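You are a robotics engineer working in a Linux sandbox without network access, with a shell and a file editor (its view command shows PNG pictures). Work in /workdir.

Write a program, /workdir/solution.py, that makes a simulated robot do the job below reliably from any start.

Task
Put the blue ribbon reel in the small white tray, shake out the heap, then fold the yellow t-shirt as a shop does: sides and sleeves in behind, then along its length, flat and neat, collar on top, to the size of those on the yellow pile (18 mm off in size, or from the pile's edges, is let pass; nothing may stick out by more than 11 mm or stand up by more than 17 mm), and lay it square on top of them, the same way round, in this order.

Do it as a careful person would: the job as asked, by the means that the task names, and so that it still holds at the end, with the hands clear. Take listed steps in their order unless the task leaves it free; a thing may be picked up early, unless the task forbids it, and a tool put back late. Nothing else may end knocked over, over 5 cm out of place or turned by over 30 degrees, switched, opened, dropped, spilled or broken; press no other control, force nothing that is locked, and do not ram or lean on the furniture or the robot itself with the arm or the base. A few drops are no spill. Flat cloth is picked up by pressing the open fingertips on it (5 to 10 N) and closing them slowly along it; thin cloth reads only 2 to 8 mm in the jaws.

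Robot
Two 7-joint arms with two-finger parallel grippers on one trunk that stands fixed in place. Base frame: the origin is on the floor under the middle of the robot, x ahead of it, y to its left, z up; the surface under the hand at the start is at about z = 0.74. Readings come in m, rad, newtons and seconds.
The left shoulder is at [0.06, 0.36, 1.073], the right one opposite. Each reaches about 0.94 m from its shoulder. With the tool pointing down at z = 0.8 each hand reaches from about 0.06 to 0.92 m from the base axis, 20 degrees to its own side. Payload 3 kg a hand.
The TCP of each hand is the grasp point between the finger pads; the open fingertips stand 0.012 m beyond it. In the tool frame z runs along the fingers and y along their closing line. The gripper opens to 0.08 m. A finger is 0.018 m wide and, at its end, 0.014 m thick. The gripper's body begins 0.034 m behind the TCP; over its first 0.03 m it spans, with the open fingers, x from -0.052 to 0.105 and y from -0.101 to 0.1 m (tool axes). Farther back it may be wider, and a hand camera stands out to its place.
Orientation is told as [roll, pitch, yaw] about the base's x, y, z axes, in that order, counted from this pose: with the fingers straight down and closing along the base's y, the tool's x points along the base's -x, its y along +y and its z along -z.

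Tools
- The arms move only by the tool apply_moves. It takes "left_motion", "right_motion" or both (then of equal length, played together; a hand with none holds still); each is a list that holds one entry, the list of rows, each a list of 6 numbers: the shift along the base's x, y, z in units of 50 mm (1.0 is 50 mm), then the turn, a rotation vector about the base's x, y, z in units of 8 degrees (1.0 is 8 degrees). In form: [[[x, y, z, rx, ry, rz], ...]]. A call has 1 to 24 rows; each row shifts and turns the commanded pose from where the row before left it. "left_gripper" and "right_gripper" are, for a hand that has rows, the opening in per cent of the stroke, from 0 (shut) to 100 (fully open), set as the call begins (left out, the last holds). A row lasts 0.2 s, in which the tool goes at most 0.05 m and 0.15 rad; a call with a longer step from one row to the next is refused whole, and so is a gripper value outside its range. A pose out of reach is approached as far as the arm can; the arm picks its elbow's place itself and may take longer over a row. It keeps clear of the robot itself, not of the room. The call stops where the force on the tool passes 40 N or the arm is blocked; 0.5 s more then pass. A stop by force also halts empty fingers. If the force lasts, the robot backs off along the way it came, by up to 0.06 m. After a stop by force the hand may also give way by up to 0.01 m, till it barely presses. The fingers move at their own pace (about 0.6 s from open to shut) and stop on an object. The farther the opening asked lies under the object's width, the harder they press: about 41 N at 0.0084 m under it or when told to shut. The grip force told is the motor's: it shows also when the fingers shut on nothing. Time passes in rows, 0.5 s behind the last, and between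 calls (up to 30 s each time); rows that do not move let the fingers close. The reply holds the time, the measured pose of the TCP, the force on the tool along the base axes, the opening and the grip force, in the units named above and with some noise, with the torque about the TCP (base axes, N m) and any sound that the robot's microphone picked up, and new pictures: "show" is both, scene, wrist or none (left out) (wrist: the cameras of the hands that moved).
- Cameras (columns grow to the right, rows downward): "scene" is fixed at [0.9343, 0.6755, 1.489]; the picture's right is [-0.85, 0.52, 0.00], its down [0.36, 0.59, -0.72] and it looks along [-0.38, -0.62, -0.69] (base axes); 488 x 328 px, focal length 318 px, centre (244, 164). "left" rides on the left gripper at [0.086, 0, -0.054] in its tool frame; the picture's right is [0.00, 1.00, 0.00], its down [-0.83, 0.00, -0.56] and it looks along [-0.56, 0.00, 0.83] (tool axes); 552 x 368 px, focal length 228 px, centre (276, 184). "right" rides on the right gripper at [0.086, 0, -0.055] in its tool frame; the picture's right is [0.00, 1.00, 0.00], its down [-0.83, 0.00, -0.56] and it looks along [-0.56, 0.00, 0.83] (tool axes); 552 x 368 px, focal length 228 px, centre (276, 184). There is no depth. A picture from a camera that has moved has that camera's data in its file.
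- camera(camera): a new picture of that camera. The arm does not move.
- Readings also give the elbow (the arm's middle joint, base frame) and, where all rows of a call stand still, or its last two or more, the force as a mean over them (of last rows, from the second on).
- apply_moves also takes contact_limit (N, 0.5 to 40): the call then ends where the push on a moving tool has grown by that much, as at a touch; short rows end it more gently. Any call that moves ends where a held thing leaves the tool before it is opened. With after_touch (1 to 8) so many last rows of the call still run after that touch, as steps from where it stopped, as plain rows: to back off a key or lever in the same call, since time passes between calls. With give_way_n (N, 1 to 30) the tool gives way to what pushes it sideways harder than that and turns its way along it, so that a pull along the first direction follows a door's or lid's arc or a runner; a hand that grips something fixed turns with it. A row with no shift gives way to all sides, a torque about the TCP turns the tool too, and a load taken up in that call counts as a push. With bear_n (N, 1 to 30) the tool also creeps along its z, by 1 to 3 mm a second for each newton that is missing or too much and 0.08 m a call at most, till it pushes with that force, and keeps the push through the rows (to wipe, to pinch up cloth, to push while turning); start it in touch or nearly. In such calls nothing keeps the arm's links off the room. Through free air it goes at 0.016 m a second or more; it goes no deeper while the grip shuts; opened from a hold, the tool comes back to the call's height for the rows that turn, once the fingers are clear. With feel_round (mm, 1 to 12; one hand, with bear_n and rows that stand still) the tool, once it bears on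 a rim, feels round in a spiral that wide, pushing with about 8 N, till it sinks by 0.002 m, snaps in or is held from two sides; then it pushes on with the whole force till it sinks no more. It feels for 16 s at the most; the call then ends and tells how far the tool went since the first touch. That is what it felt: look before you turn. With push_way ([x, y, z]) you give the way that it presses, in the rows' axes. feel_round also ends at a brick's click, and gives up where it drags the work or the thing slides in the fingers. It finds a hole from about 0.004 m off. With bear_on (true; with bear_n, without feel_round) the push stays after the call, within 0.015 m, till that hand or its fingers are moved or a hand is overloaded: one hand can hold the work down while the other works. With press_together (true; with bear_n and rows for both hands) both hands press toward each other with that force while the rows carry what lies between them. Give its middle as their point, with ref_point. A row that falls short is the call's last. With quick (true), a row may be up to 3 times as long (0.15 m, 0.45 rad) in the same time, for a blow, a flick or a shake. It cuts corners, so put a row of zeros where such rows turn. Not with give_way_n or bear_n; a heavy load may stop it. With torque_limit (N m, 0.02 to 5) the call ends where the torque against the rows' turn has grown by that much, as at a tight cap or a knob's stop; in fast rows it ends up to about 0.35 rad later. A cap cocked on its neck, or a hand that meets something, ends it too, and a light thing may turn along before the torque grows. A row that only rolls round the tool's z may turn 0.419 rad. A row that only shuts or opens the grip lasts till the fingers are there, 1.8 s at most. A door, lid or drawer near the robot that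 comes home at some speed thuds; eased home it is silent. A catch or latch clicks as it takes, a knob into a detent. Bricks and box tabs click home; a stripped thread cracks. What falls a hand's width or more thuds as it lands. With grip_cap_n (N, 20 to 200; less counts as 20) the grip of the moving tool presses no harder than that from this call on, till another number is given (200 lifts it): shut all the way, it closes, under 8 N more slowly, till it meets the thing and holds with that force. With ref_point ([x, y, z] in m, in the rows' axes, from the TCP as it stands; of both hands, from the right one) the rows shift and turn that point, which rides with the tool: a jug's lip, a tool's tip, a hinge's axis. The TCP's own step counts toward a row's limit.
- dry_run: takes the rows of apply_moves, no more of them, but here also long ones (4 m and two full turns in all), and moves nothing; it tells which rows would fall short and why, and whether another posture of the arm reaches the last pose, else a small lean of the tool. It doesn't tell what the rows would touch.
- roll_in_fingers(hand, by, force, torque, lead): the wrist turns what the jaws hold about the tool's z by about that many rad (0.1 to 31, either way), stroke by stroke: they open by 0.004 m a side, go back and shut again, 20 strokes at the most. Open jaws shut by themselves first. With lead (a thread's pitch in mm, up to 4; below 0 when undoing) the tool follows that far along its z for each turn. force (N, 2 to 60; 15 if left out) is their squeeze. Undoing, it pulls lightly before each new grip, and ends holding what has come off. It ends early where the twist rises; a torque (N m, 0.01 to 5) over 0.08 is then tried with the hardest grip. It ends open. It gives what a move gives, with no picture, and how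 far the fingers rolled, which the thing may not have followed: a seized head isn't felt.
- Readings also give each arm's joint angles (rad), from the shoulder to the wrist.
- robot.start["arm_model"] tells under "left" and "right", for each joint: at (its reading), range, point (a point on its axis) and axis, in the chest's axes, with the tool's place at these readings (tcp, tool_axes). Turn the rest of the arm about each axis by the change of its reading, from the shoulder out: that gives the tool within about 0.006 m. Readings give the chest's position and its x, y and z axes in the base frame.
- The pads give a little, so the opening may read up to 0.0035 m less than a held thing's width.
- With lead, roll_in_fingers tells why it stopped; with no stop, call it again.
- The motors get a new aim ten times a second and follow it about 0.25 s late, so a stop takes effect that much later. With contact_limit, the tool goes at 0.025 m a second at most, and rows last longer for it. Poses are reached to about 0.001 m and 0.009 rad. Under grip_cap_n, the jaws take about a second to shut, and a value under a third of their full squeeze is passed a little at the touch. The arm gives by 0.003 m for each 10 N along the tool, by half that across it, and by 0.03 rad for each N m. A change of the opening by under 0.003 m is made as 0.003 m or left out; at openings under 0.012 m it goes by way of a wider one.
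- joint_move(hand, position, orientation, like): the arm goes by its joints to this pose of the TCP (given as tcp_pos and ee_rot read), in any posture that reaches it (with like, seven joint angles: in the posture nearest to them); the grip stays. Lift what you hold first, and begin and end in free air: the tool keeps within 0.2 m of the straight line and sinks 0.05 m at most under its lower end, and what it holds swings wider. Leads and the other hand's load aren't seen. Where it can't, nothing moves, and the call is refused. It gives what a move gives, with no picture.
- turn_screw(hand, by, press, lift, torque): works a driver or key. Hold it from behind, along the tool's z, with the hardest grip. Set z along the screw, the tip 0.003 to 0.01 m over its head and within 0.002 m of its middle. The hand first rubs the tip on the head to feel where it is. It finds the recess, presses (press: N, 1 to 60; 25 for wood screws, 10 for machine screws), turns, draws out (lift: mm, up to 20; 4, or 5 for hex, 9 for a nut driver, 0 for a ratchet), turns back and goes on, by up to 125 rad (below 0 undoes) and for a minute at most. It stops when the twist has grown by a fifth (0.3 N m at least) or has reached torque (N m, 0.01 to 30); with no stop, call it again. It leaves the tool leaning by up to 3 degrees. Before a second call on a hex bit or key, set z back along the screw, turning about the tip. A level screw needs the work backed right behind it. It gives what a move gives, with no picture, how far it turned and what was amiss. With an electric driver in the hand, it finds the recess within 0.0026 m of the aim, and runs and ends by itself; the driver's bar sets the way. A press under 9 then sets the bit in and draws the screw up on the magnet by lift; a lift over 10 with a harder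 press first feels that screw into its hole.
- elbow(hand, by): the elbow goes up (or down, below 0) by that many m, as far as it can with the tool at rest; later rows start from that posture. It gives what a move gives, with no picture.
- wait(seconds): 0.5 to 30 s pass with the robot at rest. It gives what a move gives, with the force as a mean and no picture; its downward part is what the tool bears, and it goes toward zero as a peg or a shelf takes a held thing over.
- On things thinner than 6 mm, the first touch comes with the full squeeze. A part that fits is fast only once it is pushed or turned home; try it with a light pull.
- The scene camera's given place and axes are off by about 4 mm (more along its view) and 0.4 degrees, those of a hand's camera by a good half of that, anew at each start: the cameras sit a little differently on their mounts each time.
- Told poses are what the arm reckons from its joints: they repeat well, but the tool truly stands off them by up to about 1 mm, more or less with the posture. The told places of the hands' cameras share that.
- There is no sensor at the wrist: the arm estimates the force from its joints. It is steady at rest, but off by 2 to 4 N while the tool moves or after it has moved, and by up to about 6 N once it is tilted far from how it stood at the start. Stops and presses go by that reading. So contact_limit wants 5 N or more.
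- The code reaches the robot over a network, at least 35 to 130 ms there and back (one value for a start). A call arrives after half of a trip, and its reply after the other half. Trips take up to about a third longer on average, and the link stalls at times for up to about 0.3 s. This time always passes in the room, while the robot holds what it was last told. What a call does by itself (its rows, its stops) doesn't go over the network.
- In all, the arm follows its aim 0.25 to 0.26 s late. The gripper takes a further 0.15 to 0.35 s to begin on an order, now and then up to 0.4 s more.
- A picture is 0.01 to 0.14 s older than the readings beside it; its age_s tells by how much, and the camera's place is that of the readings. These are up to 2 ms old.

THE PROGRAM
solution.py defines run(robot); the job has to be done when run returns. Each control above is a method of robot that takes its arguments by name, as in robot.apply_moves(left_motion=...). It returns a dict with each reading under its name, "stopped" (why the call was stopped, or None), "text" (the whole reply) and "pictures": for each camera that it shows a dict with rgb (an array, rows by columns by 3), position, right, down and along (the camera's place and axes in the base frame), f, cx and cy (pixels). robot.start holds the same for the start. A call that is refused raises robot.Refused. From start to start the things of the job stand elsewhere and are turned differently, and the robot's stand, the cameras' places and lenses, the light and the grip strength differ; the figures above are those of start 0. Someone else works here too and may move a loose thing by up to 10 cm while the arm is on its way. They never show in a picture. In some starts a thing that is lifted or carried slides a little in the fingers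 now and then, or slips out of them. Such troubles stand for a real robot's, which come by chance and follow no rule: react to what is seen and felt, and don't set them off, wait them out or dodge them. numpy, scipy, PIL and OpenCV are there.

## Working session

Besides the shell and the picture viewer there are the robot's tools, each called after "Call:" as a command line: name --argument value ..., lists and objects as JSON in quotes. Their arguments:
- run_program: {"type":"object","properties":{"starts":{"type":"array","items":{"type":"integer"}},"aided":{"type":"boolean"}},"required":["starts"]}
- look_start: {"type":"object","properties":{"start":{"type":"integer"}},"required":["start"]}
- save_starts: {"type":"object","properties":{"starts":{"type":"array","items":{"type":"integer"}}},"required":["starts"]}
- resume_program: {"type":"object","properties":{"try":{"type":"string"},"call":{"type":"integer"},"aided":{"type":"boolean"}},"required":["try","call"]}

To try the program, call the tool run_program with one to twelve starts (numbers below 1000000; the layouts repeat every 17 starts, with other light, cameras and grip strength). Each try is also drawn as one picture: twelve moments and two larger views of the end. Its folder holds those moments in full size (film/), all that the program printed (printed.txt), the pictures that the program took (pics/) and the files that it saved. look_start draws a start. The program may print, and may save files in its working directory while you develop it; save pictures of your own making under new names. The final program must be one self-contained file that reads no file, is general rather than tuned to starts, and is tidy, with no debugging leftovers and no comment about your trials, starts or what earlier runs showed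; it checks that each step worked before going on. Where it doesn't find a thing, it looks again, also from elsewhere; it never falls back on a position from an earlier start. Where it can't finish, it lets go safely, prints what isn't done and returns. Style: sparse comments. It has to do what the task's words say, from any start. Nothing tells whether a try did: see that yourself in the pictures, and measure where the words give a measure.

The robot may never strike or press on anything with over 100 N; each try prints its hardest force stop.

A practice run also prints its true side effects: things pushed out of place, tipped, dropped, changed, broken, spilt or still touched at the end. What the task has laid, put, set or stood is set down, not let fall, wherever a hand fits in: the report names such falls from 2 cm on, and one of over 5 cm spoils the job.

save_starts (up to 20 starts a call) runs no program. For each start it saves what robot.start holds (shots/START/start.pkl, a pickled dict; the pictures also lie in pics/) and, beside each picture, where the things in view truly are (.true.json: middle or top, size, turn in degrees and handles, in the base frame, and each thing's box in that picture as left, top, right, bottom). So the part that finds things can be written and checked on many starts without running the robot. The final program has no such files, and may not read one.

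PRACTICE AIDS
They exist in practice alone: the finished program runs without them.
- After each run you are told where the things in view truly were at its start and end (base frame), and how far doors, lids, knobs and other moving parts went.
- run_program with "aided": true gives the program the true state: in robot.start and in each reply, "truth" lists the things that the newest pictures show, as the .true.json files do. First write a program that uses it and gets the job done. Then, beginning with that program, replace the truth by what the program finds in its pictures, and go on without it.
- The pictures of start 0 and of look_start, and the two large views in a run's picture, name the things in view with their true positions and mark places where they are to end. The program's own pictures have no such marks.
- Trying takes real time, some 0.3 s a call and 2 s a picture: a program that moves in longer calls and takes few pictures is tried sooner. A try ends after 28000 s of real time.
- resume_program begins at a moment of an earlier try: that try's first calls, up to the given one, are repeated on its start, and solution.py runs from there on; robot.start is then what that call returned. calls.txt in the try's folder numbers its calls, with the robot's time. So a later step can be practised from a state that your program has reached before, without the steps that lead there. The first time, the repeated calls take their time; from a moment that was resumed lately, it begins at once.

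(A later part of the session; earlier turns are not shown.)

```bash
cd /workdir && cat src/e_shirt.py src/f_run.py
```

```text
# Pairs of marks to hang the shirt by (the second on the same or the other side), how far it then hangs down,
# at what slant it is laid so that the next hold is within reach, and how much less neatly it lies afterwards.
OPENING_HOLDS = (("corner", "corner", -1, 0.46, 20, 0.0), ("cuff", "corner", 1, 0.44, 0, 0.6), ("cuff", "cuff", -1, 0.38, 0, 0.7))
TURNING_HOLDS = (("shoulder", "hem", 1, 0.37, 0, 0.0), ("shoulder", "corner", 1, 0.39, 0, 0.1))
# The first pinch in the strip's middle draws it askew; the second makes up for that, by the side of the collar.
SKEW = {1: 0.0055, -1: 0.0025}
LINE_DROP = 0.37
STRETCH = 0.012
PACKET_LIMITS = np.array([0.014, 0.016, 0.012, 0.025])


def bar(middle, width, angle=0.0, lean=0.0, towards=0.0):
    """Both hands side by side, their cameras outwards."""
    return {hand: (middle + at(heading(angle + 90), 0) * SIDE[hand] * width / 2,
                   turned(angle - 90 * SIDE[hand], lean, towards)) for hand in HANDS}


def apart(station, by):
    return {hand: (point + [0, by * SIDE[hand], 0], rotation) for hand, (point, rotation) in station.items()}


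class Shirt:
    def __init__(self, bench, mat):
        self.bench, self.arms, self.mat = bench, bench.arms, mat
        self.side, self.zone = mat.side, mat.zone
        self.laid = None
        self.opened = False
        self.rounds = 0
        self.misses = []

    def hoist(self, hand):
        """Raise the shirt with one hand and shake it; returns that hand."""
        arms, bench = self.arms, self.bench
        point = arms.position(hand)
        top = np.array([bench.near + 0.2, min(point[1], bench.left - 0.15), 1.38])
        way = (at(point, max(point[2], TABLE + 0.16)), at(top, max(point[2], 1.15)), top)
        arms.carry(*[{hand: (place, turned(-20 * SIDE[hand]))} for place in way])
        arms.shake([hand], 3)
        return hand

    def lift(self, hand, point, opening, clear):
        self.bench.park(other(hand))
        self.arms.take({hand: level(hand, point + TIP * UP, bearing(from_shoulder(hand, point)))}, opening, clear)
        return self.hoist(hand)

    def lift_by_tip(self, mask):
        bench = self.bench
        line, normals = along(outlines(mask)[0], 0.003)
        merit = sharpness(mask, line) - 20 * bench.crowding(line) - 1.5 * bench.hidden(line, normals)
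        for tip in sleeve_tips(mask):
            merit += 0.3 * (length(line - tip) < 0.04)
        for spot in self.misses:
            merit -= 0.5 * (length(line - spot) < 0.05)
        tips = np.column_stack([line, np.full(len(line), TABLE)])
        scores = {hand: merit - 6 * np.maximum(strain(hand, tips, turned()) - 1, 0) + 0.15 * SIDE[hand] * self.side
                  for hand in HANDS}
        hand = max(HANDS, key=lambda hand: scores[hand].max())
        self.misses.append(inside_tip(mask, line[np.argmax(scores[hand])]))
        self.lift(hand, at(self.misses[-1], TABLE), 70 if area(mask) < 0.07 else 50, 0.011)
        self.misses.clear()
        return hand

    def set_down(self, hand, spot):
        self.arms.carry({hand: (at(spot, 1.36), turned(-20 * SIDE[hand]))})
        self.arms.move({hand: (at(spot, TABLE + 0.07), turned(-20 * SIDE[hand]))})
        self.arms.grip([hand], 70)

    def trail(self, hand):
        """Lay the shirt, hanging from one hand, out in a line."""
        near, side = self.bench.near, SIDE[hand]
        first = np.array([max(near + 0.04, 0.32), self.zone - 0.24 * side, 1.33])
        last = np.array([min(near + 0.44, 0.74), self.zone + 0.22 * side, TABLE + 0.035])
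        self.arms.carry({hand: (first, turned(-38 * side))})
        self.arms.carry({hand: (last, None)}, step=0.035)
        self.arms.grip([hand], 70)

    def pair_poses(self, left, right):
        """Poses that pinch two spots, across the line between them if the arms have room, and how awkward they are."""
        angle = wrap(bearing(left - right) - 90)
        twists, leans = np.array(list(product(range(-60, 61, 20), (0, 18)))).T
        poses, costs, low, high = [], [], [], []
        for hand, spot in zip(HANDS, (left, right)):
            point, yaws = at(spot, TABLE + TIP), angle - 90 * SIDE[hand] + twists
            rotations = Rotation.concatenate([level(hand, point, *choice)[1] for choice in zip(yaws, leans)])
            above = np.array([eased(hand, stage_of(hand, point + 0.12 * turn.apply(UP), turn), self.bench.near)
                              for turn in rotations])
            poses.append((point, rotations))
            low.append(bulk(hand, np.tile(point, (len(yaws), 1)), rotations))
            high.append(bulk(hand, above[:, :3], rotation_of(above)))
            costs.append(40 * np.maximum(strain(hand, point, rotations) - 1, 0) + 40 * self.bench.crowding(spot)
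                         + np.abs(twists) / 35 + leans / 100 + 0.3 * np.maximum(np.abs(yaws + 40 * SIDE[hand]) - 158, 0))
        room = np.minimum(room_between(*low), room_between(*high))
        cost = np.add.outer(*costs) + 100 * np.maximum(0.025 - room, 0)
        best = np.unravel_index(cost.argmin(), cost.shape)
        awkward = cost[best] + abs(angle) / 500 + 0.3 * max(abs(angle) - 108, 0) + 50 * max(0.23 - length(left - right), 0)
        return {hand: (point, rotations[index]) for hand, (point, rotations), index in zip(HANDS, poses, best)}, awkward

    def take(self, poses, opening=45):
        self.arms.move(apart(lifted(poses, 0.96), 0.04), grip=opening)
        self.arms.take(poses, opening)

    def span(self):
        left, right = self.arms.position("left"), self.arms.position("right")
        return (left + right) / 2, length(left - right), wrap(bearing(left - right) - 90)

    def hang(self, top, most, angle=0.0):
        """Lift the shirt by both hands, draw it taut and shake it out; returns the hands' spacing."""
        middle, width, first = self.span()
        self.arms.carry(self.arms.shifted(0.09 * UP),
                        *[bar(at(middle + (top - middle) * part, TABLE + (top[2] - TABLE) * up), width,
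                              first + (angle - first) * part) for part, up in ((0.4, 0.55), (0.7, 0.8), (1, 1))])
        if most > width + 0.015:
            count = int(np.ceil((most - width) / 0.02))
            hand = hand_on(-np.sign(top[1]))
            row = np.r_[heading(angle + 90) * SIDE[hand] * (most - width) / count, 0, 0, 0, 0]
            taut = self.arms.play({hand: [row] * count}, contact_limit=7)
            width = self.span()[1] - (0.015 if taut else 0)
            self.arms.carry(bar(top, width, angle))
        self.arms.shake(HANDS)
        return width

    def lay(self, first, end, width, drop, angle=0.0, lean=0):
        """Draw the hanging shirt down onto the table, on the way from the first point to the end."""
        top, way = TABLE + drop + 0.025, unit(end - first)
        self.arms.carry(*[bar(at(first, top), width, angle)] * 5, step=0.04)
        self.arms.carry(bar(at(first + (end - first) * 0.6, top - 0.67 * (top - 0.785)), width, angle),
                        bar(at(end - 0.04 * way, TABLE + 0.045), width, angle, lean / 2, bearing(-way)),
                        bar(at(end, TABLE + 0.03), width, angle, lean, bearing(-way)), step=0.035)

    def stroke_off(self, way):
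        """Let go of a fold, stroking it outwards."""
        arms = self.arms
        arms.grip(HANDS, 30)
        upright = {hand: (arms.position(hand) + at(way * 0.02, 0.11), turned(-90 * SIDE[hand])) for hand in HANDS}
        with suppress(Trouble):
            arms.move(arms.shifted(at(way * 0.04, 0)), arms.shifted(at(way * 0.045, 0.035)), upright, step=0.03)

    def spread(self, poses, most, drop, slant=0):
        """One round of shaking out: take two points, let the shirt hang and lay it out afresh."""
        arms, angle = self.arms, -slant * self.side
        way = heading(angle)
        self.take(poses, 50)
        start = np.array([max(self.bench.near + 0.04, 0.34), self.zone - 0.07 * way[1]])
        width = self.hang(at(start + max(0.03, 0.4 - start[0]) * way, TABLE + drop + 0.07), most, angle)
        end = start + drop * way
        aside = abs(end[1]) + 0.36 - width / 2
        end -= way * max(end[0] - min(0.83, 0.06 + np.sqrt(0.86 ** 2 - aside ** 2)), 0)
        self.lay(end - min(drop + 0.04, (end[0] - 0.27) / way[0]) * way, end, width, drop, angle)
        arms.grip(HANDS, 55)
        arms.move(arms.shifted(at(0.015 * way, 0.05)), arms.shifted(at(0.015 * way, 0.11)))

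    def start_afresh(self, mask):
        self.rounds = 0
        self.trail(self.lift_by_tip(mask))
        self.laid = "in a line"

    def spread_by_tips(self, mask, laid):
        """Take the ends of a line of cloth; the next time, the end that hung lowest and the tip that trails it."""
        line = outlines(mask)[0][::3]
        spans = cdist(line, line)
        if laid in HANDS:
            tips = farthest(line, [-1, 0.35 * SIDE[laid]]), farthest(line, [0.8, SIDE[laid]])
        elif laid == "in a line" and spans.max() > 0.42:
            tips = sorted(line[list(np.unravel_index(spans.argmax(), spans.shape))], key=lambda tip: tip[0])
        else:
            return self.start_afresh(mask)
        near, far = (inside_tip(mask, tip) for tip in tips)
        choices = {"left": self.pair_poses(near, far), "right": self.pair_poses(far, near)}
        hand = min(choices, key=lambda hand: choices[hand][1])
        if choices[hand][1] > 3.5:
            return self.start_afresh(mask)
        self.spread(choices[hand][0], 0.62, 0.44)
        self.laid = None if laid in HANDS else hand
        return None

    def best_hold(self, grasps, face_up):
        """The hold that best leads on to a shirt lying face up with its collar to the chosen side."""
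        choices = []
        for first, second, same, drop, slant, untidy in OPENING_HOLDS + TURNING_HOLDS * self.opened:
            for side in (1, -1):
                pair = grasps[first, side], grasps[second, side * same]
                for left, right in (pair, pair[::-1]):
                    across = unit(left.own - right.own)
                    turns_over = (left.own + right.own) @ [across[1], -across[0]] < 0
                    collar = across[0] * self.side
                    if collar < -0.7:
                        continue
                    rounds = 1.3 if collar < 0.7 else float(face_up == turns_over)
                    poses, awkward = self.pair_poses(left.spot, right.spot)
                    doubt = left.doubt + right.doubt
                    choices.append((rounds + untidy + awkward + 3 * doubt, doubt + awkward / 4, face_up != turns_over,
                                    (poses, length(left.own - right.own), drop, slant)))
        return min(choices, key=lambda choice: choice[0])[1:]

    def fold_near_side(self, poses, most):
        """Lift the shirt by the line of the fold, so that the side hangs behind it, and lay it on that side."""
        angle = -self.mat.SLANT * self.side
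        way = heading(angle)
        end = self.mat.folding_place - FOLDS.mean() * way - [0, 0.01 * self.side]
        self.take(poses)
        width = self.hang(at(end + 0.16 * way, TABLE + LINE_DROP + 0.06), most, angle)
        self.lay(end + min(LINE_DROP + 0.04, 0.86 - end[0]) * way, end, width + STRETCH, LINE_DROP, angle, 22)
        self.stroke_off(-way)

    def look_closely(self):
        x, y = self.mat.folding_place
        return self.bench.look_at_shirt(y, 0.17, x + 0.03)

    def fold_far_side(self):
        """Tuck the far side under in the same way; returns the strip."""
        near = self.side
        mask, flower = self.look_closely()
        lie = fit_shirt(mask, folded(near))
        if not shows_print(flower, lie):
            raise Trouble("the shirt does not lie face up")
        edge, stray = edge_line(mask, lie, near)
        offsets = near * np.polyval(edge, ENDS)
        if lie.overlap < 0.89 or stray > 0.012 or np.abs(offsets - WIDTHS / 2).max() > 0.018:
            raise Trouble("the first side is not folded neatly")
        spots = [inside_edge(mask, placed(lie, [end, near * fold]), np.sign(end) * heading(lie.yaw))
                 for end, fold in zip(ENDS, offsets - WIDTHS)]
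        self.take(self.pair_poses(*sorted(spots, key=lambda spot: -spot[1]))[0])
        middle, width, angle = self.span()
        inward = -heading(angle)
        path = ((0.01, 0.05, 0), (0.08, 0.135, 0), (0.15, 0.175, 0), (0.19, 0.175, 0), (0.19, 0.175, 0),
                (0.17, 0.15, 0), (0.10, 0.09, 6), (0.04, 0.045, 15), (0.005, 0.031, 22))
        self.arms.carry(*[bar(at(middle[:2] + inward * way, TABLE + up), width + STRETCH, angle, lean, angle + 180)
                          for way, up, lean in path], step=0.028)
        self.stroke_off(-inward)
        return find_strip(self.look_closely()[0], lie.yaw)

    def work_on(self, mask, flower):
        """Take the next step with the shirt as it lies; returns the strip once both sides are folded."""
        laid, self.laid = self.laid, None
        self.rounds += 1
        if self.rounds > 8:
            return self.start_afresh(mask)
        lie = fit_shirt(mask)
        if area(mask) < 0.085 or (lie.match < 0.38 and lie.overlap < 0.65):
            return self.spread_by_tips(mask, laid)
        self.opened = bool(self.opened or lie.overlap > (0.84 if self.rounds < 6 else 0.72))
        grasps = {(mark, side): find_grasp(mask, lie, mark, side) for mark in MARKS for side in (1, -1)}
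        face_up = shows_print(flower, lie) or (laid == "face up" and lie.overlap < 0.86)
        line = grasps["shoulder", self.side], grasps["hem", self.side]
        poses, awkward = self.pair_poses(*[grasp.spot for grasp in line[::self.side]])
        if self.opened and max(grasp.doubt for grasp in line) < 0.3 and awkward < 1 and lie.overlap > 0.68:
            width = length(line[0].own - line[1].own)
            if face_up:
                self.fold_near_side(poses, width)
                return self.fold_far_side()
            ends_face_up, hold = True, (poses, width, LINE_DROP)
        else:
            doubt, ends_face_up, hold = self.best_hold(grasps, face_up)
            if doubt > 1.1 and lie.overlap < 0.75:
                return self.spread_by_tips(mask, laid)
        self.spread(*hold)
        self.laid = "face up" if ends_face_up else None
        return None

    def let_go(self):
        """Lay down whatever a hand still holds, and open both."""
        arms = self.arms
        holders = [hand for hand in HANDS if arms.holding([hand]) and arms.position(hand)[2] > TABLE + 0.15]
        try:
            if len(holders) == 1:
                self.bench.park(other(holders[0]))
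                self.trail(self.hoist(holders[0]))
            elif holders:
                arms.move({hand: (at(arms.position(hand), TABLE + 0.1), None) for hand in HANDS})
        except Trouble as trouble:
            print("Letting go where the hands are:", trouble)
        arms.grip(HANDS, 70)

    def make_room(self, mask):
        """Clear the table for spreading the shirt."""
        for _ in range(8):
            route = self.mat.route_past(mask)
            if route:
                return self.mat.bring_aside(route)
            try:
                self.set_down(self.lift_by_tip(mask), self.mat.free_spot()[0])
            except Trouble as trouble:
                print("Trying the heap again:", trouble)
                self.arms.grip(HANDS, 70)
            mask, _ = self.bench.look_at_shirt(0, 0.25)
        raise Trouble("the heap could not be moved")

    def shake_out_and_fold_sides(self):
        for _ in range(26):
            mask, flower = self.bench.look_at_shirt(self.zone)
            try:
                strip = self.work_on(mask, flower)
                if strip:
                    return strip
            except Trouble as trouble:
                print("Shaking the shirt out again:", trouble)
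                self.rounds += 1
                self.let_go()
        raise Trouble("the shirt would not lie flat")

    def across(self, middle, strip, sideways, before=None, raised=0.0):
        """Both hands on a line across the strip, at its edges, one behind the other."""
        far, near, outward = hand_on(-self.side), hand_on(self.side), strip.yaw - 90 * self.side
        offset = (strip.size[1] / 2 - 0.005) * heading(outward)
        tips = {far: middle + at(offset, raised), near: middle - at(offset, 0)}
        return tandem(tips, {far: outward + 180, near: outward}, {far: sideways[0], near: sideways[1]}, before)

    def take_middle(self, strip):
        """Pinch both edges of the strip, the far one first, which then leans out of the way; returns the poses."""
        arms, far, near = self.arms, hand_on(-self.side), hand_on(self.side)
        outward = strip.yaw - 90 * self.side
        edge = strip.centre + (strip.size[1] / 2 - 0.005) * heading(outward)
        first = {far: level(far, at(edge, TABLE + TIP), outward + 180, 10)}
        station = self.across(at(strip.centre, TABLE), strip, (24, 0), raised=0.022)
        second = {near: (station[near][0] - at(SKEW[self.side] * heading(strip.yaw), 0), station[near][1])}
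        for hand in (near, far):
            arms.reset(hand)
        arms.move(apart(lifted(first | second, 1.0), 0.16), grip=55)
        arms.right_elbows()
        arms.take(first, 55, clear=0.016)
        arms.carry({far: station[far]}, step=0.02)
        arms.move(apart(lifted(second, 0.9), 0.13), lifted(second, 0.87))
        arms.take(second, 55, clear=0.016)
        return station

    def length_fold(self, strip, pile, first):
        """From the strip's middle low over the hem half, which rolls under, until the fold lies on the pile's."""
        end = placed(pile, [0.021 - PILE_SIZE[0] / 2, 0])
        run, turn = length(end - strip.centre), wrap(pile.yaw - strip.yaw)
        stations = [first]
        for way, height, sideways in ((0, 0.038, 24), (0, 0.075, 24), (0.05, 0.085, 24), (0.18, 0.085, 20),
                                      (0.32, 0.095, 16), (run - 0.13, 0.095, 16), (run - 0.06, 0.09, 16), (run, 0.08, 16)):
            part = np.clip((way - 0.05) / 0.2, 0, 1)
            point = (1 - part) * placed(strip, [-way, 0]) + part * (end + heading(pile.yaw) * (run - way))
            stations.append(self.across(at(point, TABLE + height), strip._replace(yaw=strip.yaw + turn * part),
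                                        [sideways] * 2, stations[-1]))
        return stations[1:]

    def pat(self, hand, pile):
        """Press the fold and the rolled sides flat."""
        spots = ((-0.072, 0), (-0.072, 1), (0.05, 1), (0.05, -1), (-0.072, -1))
        stations = []
        for forward, side in spots:
            point, rotation = level(hand, at(placed(pile, [forward, 0.083 * side]), PILE_TOP + 0.011 + TIP),
                                    pile.yaw + 90 * self.side)
            stations += [{hand: (point + up * UP, rotation)} for up in (0.04, 0.04, 0, 0, 0, 0.04)]
        self.arms.move(*stations, grip=55)

    def release(self, onward):
        """Open both hands on the strip and take them out of each other's way, the far one higher."""
        arms = self.arms
        arms.grip(HANDS, 40)
        arms.play({hand: [np.r_[onward / 2, 0.0025, 0, 0, 0]] * 2 for hand in HANDS})
        clear = {hand: (arms.position(hand) + (0.09 - 0.03 * SIDE[hand] * self.side) * UP, None) for hand in HANDS}
        arms.move(clear, step=0.03)
        arms.move(apart(clear, 0.14))

    def fold_onto_pile(self, strip):
        """Fold the strip along its length, the hem half under, and draw it onto the pile."""
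        for _ in range(3):
            self.mat.bring_to(strip)
            try:
                strip = strip._replace(centre=placed(strip, [-0.006, 0]))
                station = self.take_middle(strip)
                break
            except Trouble as trouble:
                print("Taking the strip again:", trouble)
                self.release(np.zeros(2))
                strip = find_strip(self.look_closely()[0], strip.yaw)
        else:
            raise Trouble("the strip could not be taken")
        pile = self.bench.pile
        try:
            self.arms.carry(*self.length_fold(strip, pile, station), step=0.028)
        finally:
            self.release(-0.035 * heading(pile.yaw))
        self.bench.park(hand_on(self.side))
        self.pat(hand_on(-self.side), pile)

    def check_packet(self, slack):
        bench = self.bench
        mat, pile = bench.mat, bench.pile
        pictures = bench.look_at_pile(mat)
        pile = pile._replace(centre=pile.centre + bench.mat.centre - mat.centre)
        if bench.shirt_in(pictures) or np.any(packet_errors(pictures, pile) > PACKET_LIMITS + slack):
            raise Trouble("the shirt does not lie square on the pile")

    def take_back(self):
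        """Lift the shirt from wherever it has got to, put it on the table and move the mat aside."""
        bench = self.bench
        for forward in (0, -0.05, 0.04, -0.08):
            pictures = bench.views(0, 0.25)
            bench.note_pile(pictures, bench.mat)
            loose = bench.shirt_in(pictures)
            try:
                if loose and bench.crowding(outlines(grown(loose[0], -0.004))[0]).min() == 0:
                    hand = self.lift_by_tip(loose[0])
                else:
                    hand = self.lift(hand_on(-self.side), at(placed(bench.pile, [forward, 0]), PILE_TOP), 70, 0.032)
                self.set_down(hand, np.array([bench.near + 0.25, self.zone]))
                return self.mat.bring(self.mat.aside, self.mat.corner, 0.02, 6)
            except Trouble as trouble:
                print("Taking the shirt back again:", trouble)
                self.let_go()
        raise Trouble("the shirt could not be taken back")

    def fold_and_stack(self, heap):
        self.make_room(heap)
        for tries in range(5):
            strip = self.shake_out_and_fold_sides()
            try:
                self.fold_onto_pile(strip)
                return self.check_packet(0.0015 * tries)
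            except Trouble as trouble:
                if tries == 4:
                    raise
                print("Folding the shirt again:", trouble)
            self.take_back()


def attempt(step, undone):
    try:
        step()
        return True
    except Trouble as trouble:
        print(f"Not done: {undone} ({trouble}).")
        return False


def fold_shirt(bench):
    heap, _ = bench.look_at_shirt(0.1, 0.25)
    mat = min(Mat(bench, 1), Mat(bench, -1), key=lambda mat: mat.bother(heap))
    shirt = Shirt(bench, mat)
    try:
        shirt.fold_and_stack(heap)
    except Trouble:
        shirt.let_go()
        raise
    finally:
        attempt(mat.bring_home, "the pile is not back in its place")


def run(robot):
    arms = Arms(robot)
    bench = Bench(arms)
    if attempt(Reel(bench).move_to_tray, "the reel is not in the tray, and the shirt is not folded"):
        attempt(lambda: fold_shirt(bench), "the shirt does not lie folded on the pile")
    attempt(lambda: arms.rise(HANDS, 1.0), "the hands are not clear")
```

```bash
cd /workdir && cat dev/build.sh dev/hook.py dev/off.py dev/full.py dev/x41.py dev/ed.py dev/sum.sh; ls dev; ls
```

```text
#!/bin/sh
cd /workdir; cat src/*.py dev/hook.py dev/trace.py "$@" > solution.py; python3 -m py_compile solution.py && rm -rf __pycache__


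import builtins, os, time
_log = open('log.txt', 'a')
_T0 = time.time()
def print(*a, **k): builtins.print(*a, **k, file=_log, flush=True)
def startno(): return int(os.getcwd().split('start')[-1].split('_')[0])
_n = [0]; LIMIT = [3000]
class Spy:
    def __init__(s, r): s.r = r; s.Refused = r.Refused; s.start = r.start; s.truth = None
    def __getattr__(s, name):
        def call(**k):
            if time.time() - _T0 > LIMIT[0] and name == 'camera': raise RuntimeError('dev time limit')
            r = getattr(s.r, name)(**k); _n[0] += 1
            if r.get('truth') and name == 'camera': s.truth = r['truth']
            if name == 'apply_moves':
                extra = [l for l in r['text'].split('\n') if ': [' not in l and 'finger_' not in l and not l.startswith('time') and not l.startswith('stops so far') and l.strip()]
                print('  #%d t=%.1f' % (_n[0], r['time']), ' '.join('%s=%s' % (a[:7], b) for a, b in k.items() if 'motion' not in a), *['%s %s %s F%s g%.4f' % (h[0], np.round(r[h+'_tcp_pos'], 3).tolist(), np.round(np.degrees(r[h+'_ee_rot'])).astype(int).tolist(), r[h+'_ft_force'], r[h+'_finger_gap']) for h in HANDS if h+'_motion' in k], r['stopped'] or '', ' / '.join(extra)[:260], *(['E'] + [np.round(r[h+'_elbow'], 2).tolist() for h in HANDS] if r['stopped'] and 'block' in r['stopped'] or abs(r['left_tcp_pos'][1] - r['right_tcp_pos'][1]) < 0.1 else []))
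            elif name != 'camera': print('  #%d t=%.1f %s %s' % (_n[0], r.get('time', 0), name, k if name != 'dry_run' else ''), *([r['text'][-150:].replace('\n', ' / ')] if name in ('joint_move',) else []))
            return r
        return call
def truth(arms, tag='', names=('yellow t-shirt',)):
    for t in arms.robot.truth or []:
        if t['name'] in names and 'centre' in t:
            print('TRUE', tag, t['name'], {k: t[k] for k in ('own_corners', 'neck', 'lies_open', 'top_z', 'centre', 'yaw', 'corners') if k in t}, 'real %.0f' % (time.time() - _T0))
def dump(tag, pictures, marks=(), lines=(), z=TABLE + 0.004):
    maps = [Map(p, z) for p in pictures]
    w = sum(m.seen[..., None] * 1.0 for m in maps)
    im = np.ascontiguousarray((sum(m.rgb * m.seen[..., None] for m in maps) / np.maximum(w, 1)).astype('u1'))
    for l in lines: cv2.polylines(im, [np.round(cells(l)).astype('i4')], True, (0, 0, 255), 1)
    for p in marks: cv2.circle(im, tuple(np.round(cells(p[:2])).astype(int).tolist()), 4, (255, 0, 0), -1)
    im = im[50:420, 280:900][::-1, ::-1].copy()
    cv2.putText(im, 's%d %s' % (startno(), tag), (4, 360), 0, 0.55, (255, 255, 255), 1)
    cv2.imwrite('v%03d_%s.png' % (_n[0], tag.split()[0]), im[..., ::-1])
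import sys,json,pickle,time,glob,os,re; sys.path.insert(0,'/workdir/dev')
from util import loadpic
from mont import mont
exec(''.join(open(f).read() for f in sorted(glob.glob('/workdir/src/*.py'))))
def pairs(run):
    fs=sorted(glob.glob(f'/workdir/runs/{run}/pics/*.png')); out=[]
    for a,b in zip(fs,fs[1:]):
        if a.endswith('left.png') and b.endswith('right.png') and '/000_' not in a:
            A,B=loadpic(a),loadpic(b)
            if A['position'][2]>1.2 and B['position'][2]>1.2: out.append((os.path.basename(a)[:3],[A,B]))
    return out
def fake(pictures):
    job=Job.__new__(Job); f=[x for x in map(find_pile,pictures) if x]
    job.mat,job.pile=min(f,key=lambda found: np.abs(found[0].size - MAT_SIZE).sum()) if f else (None,Box(np.array([0.5,0.9]),0,np.array([.2,.2])))
    return job
def draw(tag,pictures,marks=(),lines=(),z=TABLE+0.004,crop=(30,440,400,800)):
    maps=[Map(p,z) for p in pictures]; w=sum(m.seen[...,None]*1.0 for m in maps)
    im=np.ascontiguousarray((sum(m.rgb*m.seen[...,None] for m in maps)/np.maximum(w,1)).astype('u1'))
    for l,c in zip(lines,[(0,0,255),(255,0,0),(0,150,0),(0,0,0)]): cv2.polylines(im,[np.round(cells(l)).astype('i4')],True,c,1)
    for p in marks: cv2.circle(im,tuple(np.round(cells(p[:2])).astype(int).tolist()),4,(255,0,0),-1)
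    im=im[crop[0]:crop[1],crop[2]:crop[3]][::-1,::-1].copy(); cv2.putText(im,tag,(4,14),0,0.45,(255,255,255),1)
    return im[...,::-1].copy()
_cp = Shirt.check_packet
def _cp2(self, slack):
    pile = self.bench.pile
    tell(self.arms, pile, 'patted')
    return _cp(self, slack)
Shirt.check_packet = _cp2
_lf0 = Shirt.length_fold
def _lf2(self, strip, *a):
    print('GAPS', self.arms.gap('left'), self.arms.gap('right')); tell(self.arms, strip, 'both  '); return _lf0(self, strip, *a)
Shirt.length_fold = _lf2
_tm0 = Shirt.take_middle
def _tm2(self, strip):
    arms = self.arms
    tell(arms, strip, 'strip ')
    def carry(*a, **k):
        tell(arms, strip, 'far   '); Arms.carry(arms, *a, **k); tell(arms, strip, 'leaned')
    arms.carry = carry
    try: return _tm0(self, strip)
    finally: del arms.carry
Shirt.take_middle = _tm2
_pat0 = Shirt.pat
def _pat2(self, hand, pile):
    tell(self.arms, pile, 'laid  '); return _pat0(self, hand, pile)
Shirt.pat = _pat2
_pe0 = packet_errors
def packet_errors(pictures, pile):
    maps = [Map(picture, PILE_TOP + 0.014) for picture in pictures]
    around = painted(corners(pile, 0.06))
    cloth = agreed(maps, lambda view: view.yellow | view.pink) & around
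    flower = agreed(maps, lambda view: view.pink) & around
    P = local(pile, outlines(grown(grown(cloth, -0.002), 0.002))[0])
    if flower.any(): print('EXTENT', np.round(P.min(0) * 1000), np.round(P.max(0) * 1000), 'print', np.round(local(pile, GRID[flower].mean(0)) * 1000))
    return _pe0(pictures, pile)

def tell(arms, frame, tag):
    arms.picture('scene')
    for t in arms.robot.truth or []:
        if t['name'] == 'yellow t-shirt':
            L = lambda ps: ' '.join('(%4d %4d %3d)' % (*np.round(local(frame, p[:2]) * 1000), round((p[2] - TABLE) * 1000)) for p in ps)
            print('T', tag, 'own', L(t['own_corners']), 'neck', L([t['neck']]), 'corners', L(sorted(t['corners'], key=lambda p: tuple(np.sign(local(frame, p[:2]) - local(frame, t['centre'][:2]))))), 'top', t['top_z'], 'real %.0f' % (time.time() - _T0))
STRIP = Box(np.array([0.585, -0.134]), -84.0, np.array([0.49, 0.195]))
PILE = Box(np.array([0.538, 0.285]), -83.3, PILE_SIZE); MAT = Box(np.array([0.539, 0.284]), -83.3, MAT_SIZE)
def probe(arms, u, out, opening, force, inset, yaw=0):
    hand = 'left' if out > 0 else 'right'
    outward = STRIP.yaw + 90
    p = placed(STRIP, [u, out * (0.0975 - 0.0165 * u - inset)])
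    pose = {hand: level(hand, at(p, TABLE + TIP), outward + (180 if out > 0 else 0) + yaw, 6)}
    arms.move(lifted(pose, 0.9), grip=opening)
    arms.pinch(pose, opening, clear=0.016, force=force)
    g0 = arms.gap(hand); z = arms.position(hand)[2]
    arms.move(arms.shifted([0, 0, 0.05], [hand]), step=0.028); g1 = arms.gap(hand)
    arms.move(arms.shifted([0, 0, -0.04], [hand]), step=0.028)
    arms.grip([hand], opening)
    arms.rise([hand], 0.9)
    print('P u %.2f out %d open %d force %d inset %.3f yaw %d: z %.3f gap %.4f -> %.4f real %.0f' % (u, out, opening, force, inset, yaw, z, g0, g1, time.time() - _T0))
def fold_trial(robot, opening=90, reach=0.085, end=0.032, onward=0.035, shift=0.0, force=7, low=0.08, src=('040_start29', 144), strip=STRIP, pat=True, wide=0.085, h=(0.075, 0.085, 0.085, 0.095), log=False):
    global REACH_OUT
    arms, bench, mat, shirt = restore(robot, *src)
    try:
        REACH_OUT = reach
        pile = bench.pile = PILE; bench.mat = MAT; self = shirt
        strip = strip._replace(centre=placed(strip, [0, shift]))
        far, near = hand_on(-self.side), hand_on(self.side)
        outward = strip.yaw - 90 * self.side
        first = {far: level(far, at(strip.centre + REACH_OUT * heading(outward), TABLE + TIP), outward + 180, 10)}
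        station = self.across(at(strip.centre, TABLE), strip.yaw, (24, 0), raised=0.022)
        second = {near: station[near]}
        for hand in (near, far): arms.reset(hand)
        arms.move(apart(lifted(first | second, 1.0), 0.16), grip=opening)
        arms.right_elbows()
        arms.pinch(first, opening, clear=0.016, force=force); g = [arms.gap(far)]
        arms.carry({far: station[far]}, step=0.02); g.append(arms.gap(far))
        arms.move(apart(lifted(second, 0.9), 0.13), lifted(second, 0.87))
        arms.pinch(second, opening, clear=0.016, force=force); g.append(arms.gap(near))
        tell(arms, strip, 'pinched')
        goal = placed(pile, [end - PILE_SIZE[0] / 2, 0])
        run, turn = length(goal - strip.centre), wrap(pile.yaw - strip.yaw)
        stations = [station]; REACH_OUT = wide
        for way, height, sideways in ((0, 0.038, 24), (0, h[0], 24), (0.05, h[1], 24), (0.18, h[2], 20),
                                      (0.29, h[3], 16), (run - 0.13, 0.095, 16), (run - 0.06, 0.09, 16), (run, low, 16)):
            part = np.clip((way - 0.05) / 0.2, 0, 1)
            point = (1 - part) * placed(strip, [-way, 0]) + part * (goal + heading(pile.yaw) * (run - way))
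            stations.append(self.across(at(point, TABLE + height), strip.yaw + turn * part, [sideways] * 2, stations[-1]))
        if log:
            for i in range(1, 9, 2): arms.carry(*stations[i:i + 2], step=0.028); tell(arms, strip, i + 1)
        else: arms.carry(*stations[1:], step=0.028)
        g += [arms.gap(far), arms.gap(near)]
        print('GAPS far %.4f %.4f near %.4f end far %.4f near %.4f' % tuple(g))
        self.release(-onward * heading(pile.yaw))
        tell(arms, pile, 'laid')
        if pat:
            bench.park(near); self.pat(far, pile); tell(arms, pile, 'patted')
        look(arms, bench)
    except Exception: print(traceback.format_exc())
    return arms, bench, mat, shirt
def look(arms, bench):
    packet_errors(bench.look_at_pile(MAT), PILE)
def nudge(arms, hand, side, us, face=0.099, opening=35, yaw=None):
    stations = []
    for u in us:
        for v, z in ((0.145, 0.045), (0.145, -0.008), (0.113, -0.008), (0.113, 0.003), (face, 0.003), (face, 0.003), (face + 0.008, 0.045)):
            stations.append({hand: level(hand, at(placed(PILE, [u, side * (v + 0.009)]), PILE_TOP + z + TIP), yaw, 0, -12, 12)})
    arms.move(lifted(stations[0], 0.9), grip=opening)
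    arms.move(*stations, step=0.02)
    arms.rise([hand], 0.9)
def profile(mask, frame, tag):
    P = local(frame, outlines(mask)[0]); out = []
    for sgn in (1, -1):
        out.append([int(round(1000 * (sgn * P[np.abs(P[:, 0] - u) < 0.006, 1]).max())) for u in np.linspace(-0.22, 0.2, 8)])
    print('PROFILE', tag, out[0], out[1], 'width', np.add(*out).tolist())
_fs = find_strip
def find_strip(mask, yaw):
    profile(mask, enclosing(outlines(mask)[0], yaw), 'strip')
    return _fs(mask, yaw)
_el = edge_line
def edge_line(mask, frame, side, *a):
    if isinstance(frame, Lie): profile(mask, frame, 'half')
    return _el(mask, frame, side, *a)
def sub(p,old,new,count=1):
    s=open(p).read(); assert s.count(old)>=1,(p,old); open(p,'w').write(s.replace(old,new,count))
def cut(p,a,b,new):
    s=open(p).read(); i=s.index(a); j=len(s) if b is None else s.index(b,i); open(p,'w').write(s[:i]+new+s[j:])
A,B,C,D,S,F=['/workdir/src/'+n+'.py' for n in 'a_motion b_vision c_cloth d_bench e_shirt f_run'.split()]
#!/bin/sh
grep -v '^  #\|^TRUE\|^= pile\|^> lift \|^> slide\|^> look_at\|^> spread_by\|^> lift_by\|^> trail\|edge_line\|^> bring' /workdir/runs/$1/log.txt | sed 's/, 0.752\],R)/]/g; s/mask//g' | cut -c1-${2:-190}
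build.sh
cal.py
col.py
col2.py
col3.py
e12.py
e14.py
e16.py
e17.py
e18.py
e19.py
e20.py
e21.py
e22.py
e23.py
e24.py
e25.py
e26.py
e27.py
e29.py
e32.py
e34.py
e36.py
e37.py
e38.py
e39.py
e41.py
e42.py
e43.py
e44.py
e45.py
e46.py
e47.py
e50.py
ed.py
full.py
gaps.py
hook.py
kin.py
lib0.py
mont.py
off.py
old
pk.py
plans.py
plans2.py
pol.py
pol2.py
prefold.py
prof.py
pv.py
pv2.py
r.py
room.py
room2.py
room3.py
show.sh
stereo.py
strips.py
sum.sh
t_survey.py
tan2.py
tmap.py
tmap2.py
tmap3.py
top.py
trace.py
util.py
x1.py
x2.py
x3.py
x36.py
x41.py
dev
pics
runs
shots
solution.py
src
start0
```

```bash
cd /workdir && cat dev/trace.py dev/util.py dev/col3.py; ls runs | tail -30; ls shots | tr '\n' ' '
```

```text
import pickle, traceback, functools
_objs = {}
def _short(v):
    if isinstance(v, Box): return 'Box(%s,%.1f,%s)' % (np.round(v.centre, 3).tolist(), v.yaw, np.round(v.size, 3).tolist())
    if isinstance(v, Lie): return 'Lie(%s,%.1f,m%.2f,ov%.3f)' % (np.round(v.centre, 3).tolist(), v.yaw, v.match, v.overlap)
    if isinstance(v, np.ndarray): return 'mask(%.3f)' % area(v) if v.shape == SHAPE else str(np.round(v, 3).tolist()) if v.size < 7 else 'arr'
    if isinstance(v, (float, np.floating)): return '%.3f' % v
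    if isinstance(v, Rotation): return 'R'
    if isinstance(v, dict): return 'pic' if 'rgb' in v else '{' + ','.join('%s:%s' % (str(k)[:7], _short(x)) for k, x in list(v.items())[:2]) + '}'
    if isinstance(v, (list, tuple)): return '(' + ','.join(map(_short, v[:3])) + ')'
    return str(v)[:30]
def _wrap(owner, name, result=False):
    f = owner[name] if isinstance(owner, dict) else getattr(owner, name)
    @functools.wraps(f)
    def g(*a, **k):
        args = a if isinstance(owner, dict) else a[1:]
        if not isinstance(owner, dict): _objs[owner.__name__] = a[0]
        if not result: print('>', name, *map(_short, args), 'real %.0f' % (time.time() - _T0))
        r = f(*a, **k)
        if result: print('=', name, _short(r))
        return r
    if isinstance(owner, dict): owner[name] = g
    else: setattr(owner, name, g)
for _c, _names in ((Bench, 'survey look_at_pile'), (Reel, 'pick put'), (Mat, 'bring slide'), (Shirt, 'make_room start_afresh lift_by_tip set_down trail spread spread_by_tips fold_near_side fold_far_side let_go fold_onto_pile work_on take_back take_middle check_packet lift')):
    for _m in _names.split(): _wrap(_c, _m)
for _m in 'fit_shirt find_strip edge_line packet_errors'.split(): _wrap(globals(), _m, True)
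_wrap(Shirt, 'best_hold', True); _wrap(Reel, 'seen_in', True)
_views = Bench.views
def _views2(self, *a, **k):
    r = _views(self, *a, **k)
    dump('view #%d' % _n[0], r)
    truth(self.arms, names=('yellow t-shirt', 'grey pile mat'))
    _objs['Bench'] = self
    _save()
    return r
def _save():
    pickle.dump({c: {k: tuple(v) if isinstance(v, Box) else v for k, v in vars(o).items() if k not in ('arms', 'bench', 'mat', 'robot', 'state') or isinstance(v, Box)} for c, o in _objs.items() if c != 'Arms'}, open('state%03d.pkl' % _n[0], 'wb'))
Bench.views = _views2
_note = Bench.note_pile
def _note2(self, *p):
    r = _note(self, *p); print('= pile', r, _short(self.mat), _short(self.pile), 'near/left', self.near, self.left); _save(); return r
Bench.note_pile = _note2
def restore(robot, folder, call):
    _n[0] += call
    S = pickle.load(open(sorted(f for f in __import__('glob').glob('/workdir/runs/%s/state*.pkl' % folder) if int(f[-7:-4]) <= call)[-1], 'rb'))
    arms = Arms(Spy(robot)); bench = Bench(arms)
    def fill(o, d): vars(o).update({k: Box(*v) if isinstance(v, tuple) and len(v) == 3 else v for k, v in d.items()})
    fill(bench, S['Bench'])
    if 'Mat' in S:
        keep = bench.mat; bench.mat = Box(*S['Mat']['home']); mat = Mat(bench, S['Mat']['side']); bench.mat = keep
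    else: mat = Mat(bench, 1)
    shirt = Shirt(bench, mat); fill(shirt, {k: v for k, v in S.get('Shirt', {}).items() if k not in ('side', 'zone')})
    _objs.update(Bench=bench, Mat=mat, Shirt=shirt)
    return arms, bench, mat, shirt
_run = run
def run(robot):
    try: _run(Spy(robot))
    except Exception: print(traceback.format_exc())
import numpy as np, cv2, pickle, json
def project(p, P):
    P=np.asarray(P,float); d=P-np.asarray(p['position'])
    z=d@np.asarray(p['along'])
    return np.stack([p['cx']+p['f']*(d@np.asarray(p['right']))/z, p['cy']+p['f']*(d@np.asarray(p['down']))/z],-1), z
def ortho(p,z=0.74,x=(0.2,1.2),y=(-1.1,0.8),res=0.002):
    xs=np.arange(x[1],x[0],-res); ys=np.arange(y[1],y[0],-res)
    X,Y=np.meshgrid(xs,ys,indexing='ij')
    uv,d=project(p,np.stack([X,Y,np.full_like(X,z)],-1))
    uv[d<0.01]=-100
    return cv2.remap(p['rgb'],(uv[...,0]-.5).astype('f4'),(uv[...,1]-.5).astype('f4'),cv2.INTER_LINEAR)
def grid(im,x,y,res,step=0.1):
    im=im.copy()
    for v in np.arange(np.ceil(x[0]/step)*step,x[1],step):
        r=int((x[1]-v)/res); cv2.line(im,(0,r),(12,r),(255,0,0),1); cv2.putText(im,'%.1f'%v,(14,r+4),0,0.4,(255,0,0))
        for w in np.arange(np.ceil(y[0]/step)*step,y[1],step):
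            cv2.circle(im,(int((y[1]-w)/res),r),1,(255,0,0),-1)
    for v in np.arange(np.ceil(y[0]/step)*step,y[1],step):
        c=int((y[1]-v)/res); cv2.putText(im,'%.1f'%v,(c-12,12),0,0.4,(255,0,0))
    return im
def loadpic(path):
    p=json.load(open(path.replace('.png','.json')))
    p={k:np.array(v) if isinstance(v,list) else v for k,v in p.items()}
    p['rgb']=cv2.imread(path)[...,::-1].copy()
    return p
def save(path,im): cv2.imwrite(path,im[...,::-1] if im.ndim==3 else im)
exec(open('/workdir/dev/off.py').read())
H=np.zeros((2,240,300)); rows=[]
for run in sorted(os.listdir('/workdir/runs')):
    if run[:3] not in('049','050','051','052','040'): continue
    P=pairs(run)
    if not P: continue
    try: S=pickle.load(open(sorted(glob.glob(f'/workdir/runs/{run}/state*.pkl'))[-1],'rb'))['Bench']
    except Exception: continue
    if not S.get('near'): continue
    for n,ps in P[:13:4]:
        for cam,p in enumerate(ps):
            v=Map(p,TABLE); top=v.seen&(GRID[...,0]>S['near']+0.03)&(GRID[...,0]<S['near']+0.72)&(GRID[...,1]<S['left']-0.03)&(GRID[...,1]>S['left']-1.38)
            w0,g0=np.median(v.warm[top]),np.median(v.green[top])
            L=np.log(cv2.GaussianBlur(p['rgb'].astype('f4'),(0,0),0.7)+4); W=L[...,1]-L[...,2]; G=L[...,1]-L[...,0]
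            fm=np.zeros(W.shape,bool); fm[325:365,60:120]=1; fm[325:365,-120:-60]=1
            iw,ig=np.median(W[100:250,100:450]),np.median(G[100:250,100:450])
            y=v.warm-w0+2*(v.green-g0)
            cl=grown(top&(y>0.33)&(v.warm-w0>0.15),-0.01); cl=grown(grown(cl,-0.02),0.02)&(cv2.blur(y,(31,31))>0.36)
            tb=top&~grown(top&(cv2.blur(y,(11,11))>0.33),0.04)&~grown(v.warm-w0<-0.15,0.02)
            for k,m in enumerate((tb,cl)): H[k]+=np.histogram2d(v.green[m]-g0,v.warm[m]-w0,(240,300),((-0.3,0.3),(-0.3,1.2)))[0]
            rows.append([int(run.split('start')[1]),int(n),cam,w0,g0,np.median(W[fm]),np.median(G[fm]),np.percentile(cv2.blur(y,(5,5))[tb],99.5),*(np.percentile(y[cl],[1,50]) if cl.sum()>100 else [np.nan]*2),iw,ig])
R=np.array(rows); np.save('/tmp/R.npy',R)
np.set_printoptions(precision=2,suppress=True,linewidth=200)
print('start n cam w0 g0 fw fg tab99.5 cl1 cl50 iw ig'); print(np.nanpercentile(R,[0,2,50,98,100],axis=0)); print(np.nanstd(R,0)); print('resid',np.std(R[:,3]-R[:,5]),np.std(R[:,4]-R[:,6]))
print(R[np.argsort(-R[:,7])[:8]]); print(R[np.argsort(R[:,9])[:8]]); print(R[np.argsort(-R[:,4])[:8]])
im=np.dstack([0*H[0],np.log1p(H[1])/np.log1p(H[1].max()),np.log1p(H[0])/np.log1p(H[0].max())])*255
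im=cv2.resize(im.astype('u1'),None,fx=4,fy=3,interpolation=cv2.INTER_NEAREST)
for w in np.arange(-0.2,1.2,0.2): cv2.putText(im,'%.1f'%w,(int((w+0.3)*800),12),0,0.4,(255,255,255)); cv2.line(im,(int((w+0.3)*800),0),(int((w+0.3)*800),720),(80,80,80))
for g in np.arange(-0.2,0.3,0.1): cv2.putText(im,'%.1f'%g,(0,int((g+0.3)*1200)),0,0.4,(255,255,255)); cv2.line(im,(0,int((g+0.3)*1200)),(1200,int((g+0.3)*1200)),(80,80,80))
cv2.imwrite('/tmp/a.png',im)
049_start34
049_start36
049_start40
049_start44
050_start0
050_start1
050_start10
050_start15
050_start2
050_start3
050_start8
050_start9
051_start47
051_start52
051_start53
051_start54
051_start57
051_start60
052_start68
052_start71
052_start72
052_start73
052_start75
052_start76
052_start79
052_start80
052_start81
052_start82
052_start83
052_start84
0 1 10 100 101 102 103 104 105 106 107 108 109 11 110 111 112 113 114 115 116 117 118 119 12 120 121 122 123 124 125 126 127 128 129 13 130 131 132 133 134 135 136 137 138 139 14 15 16 2 3 4 5 6 7 8 9 
```

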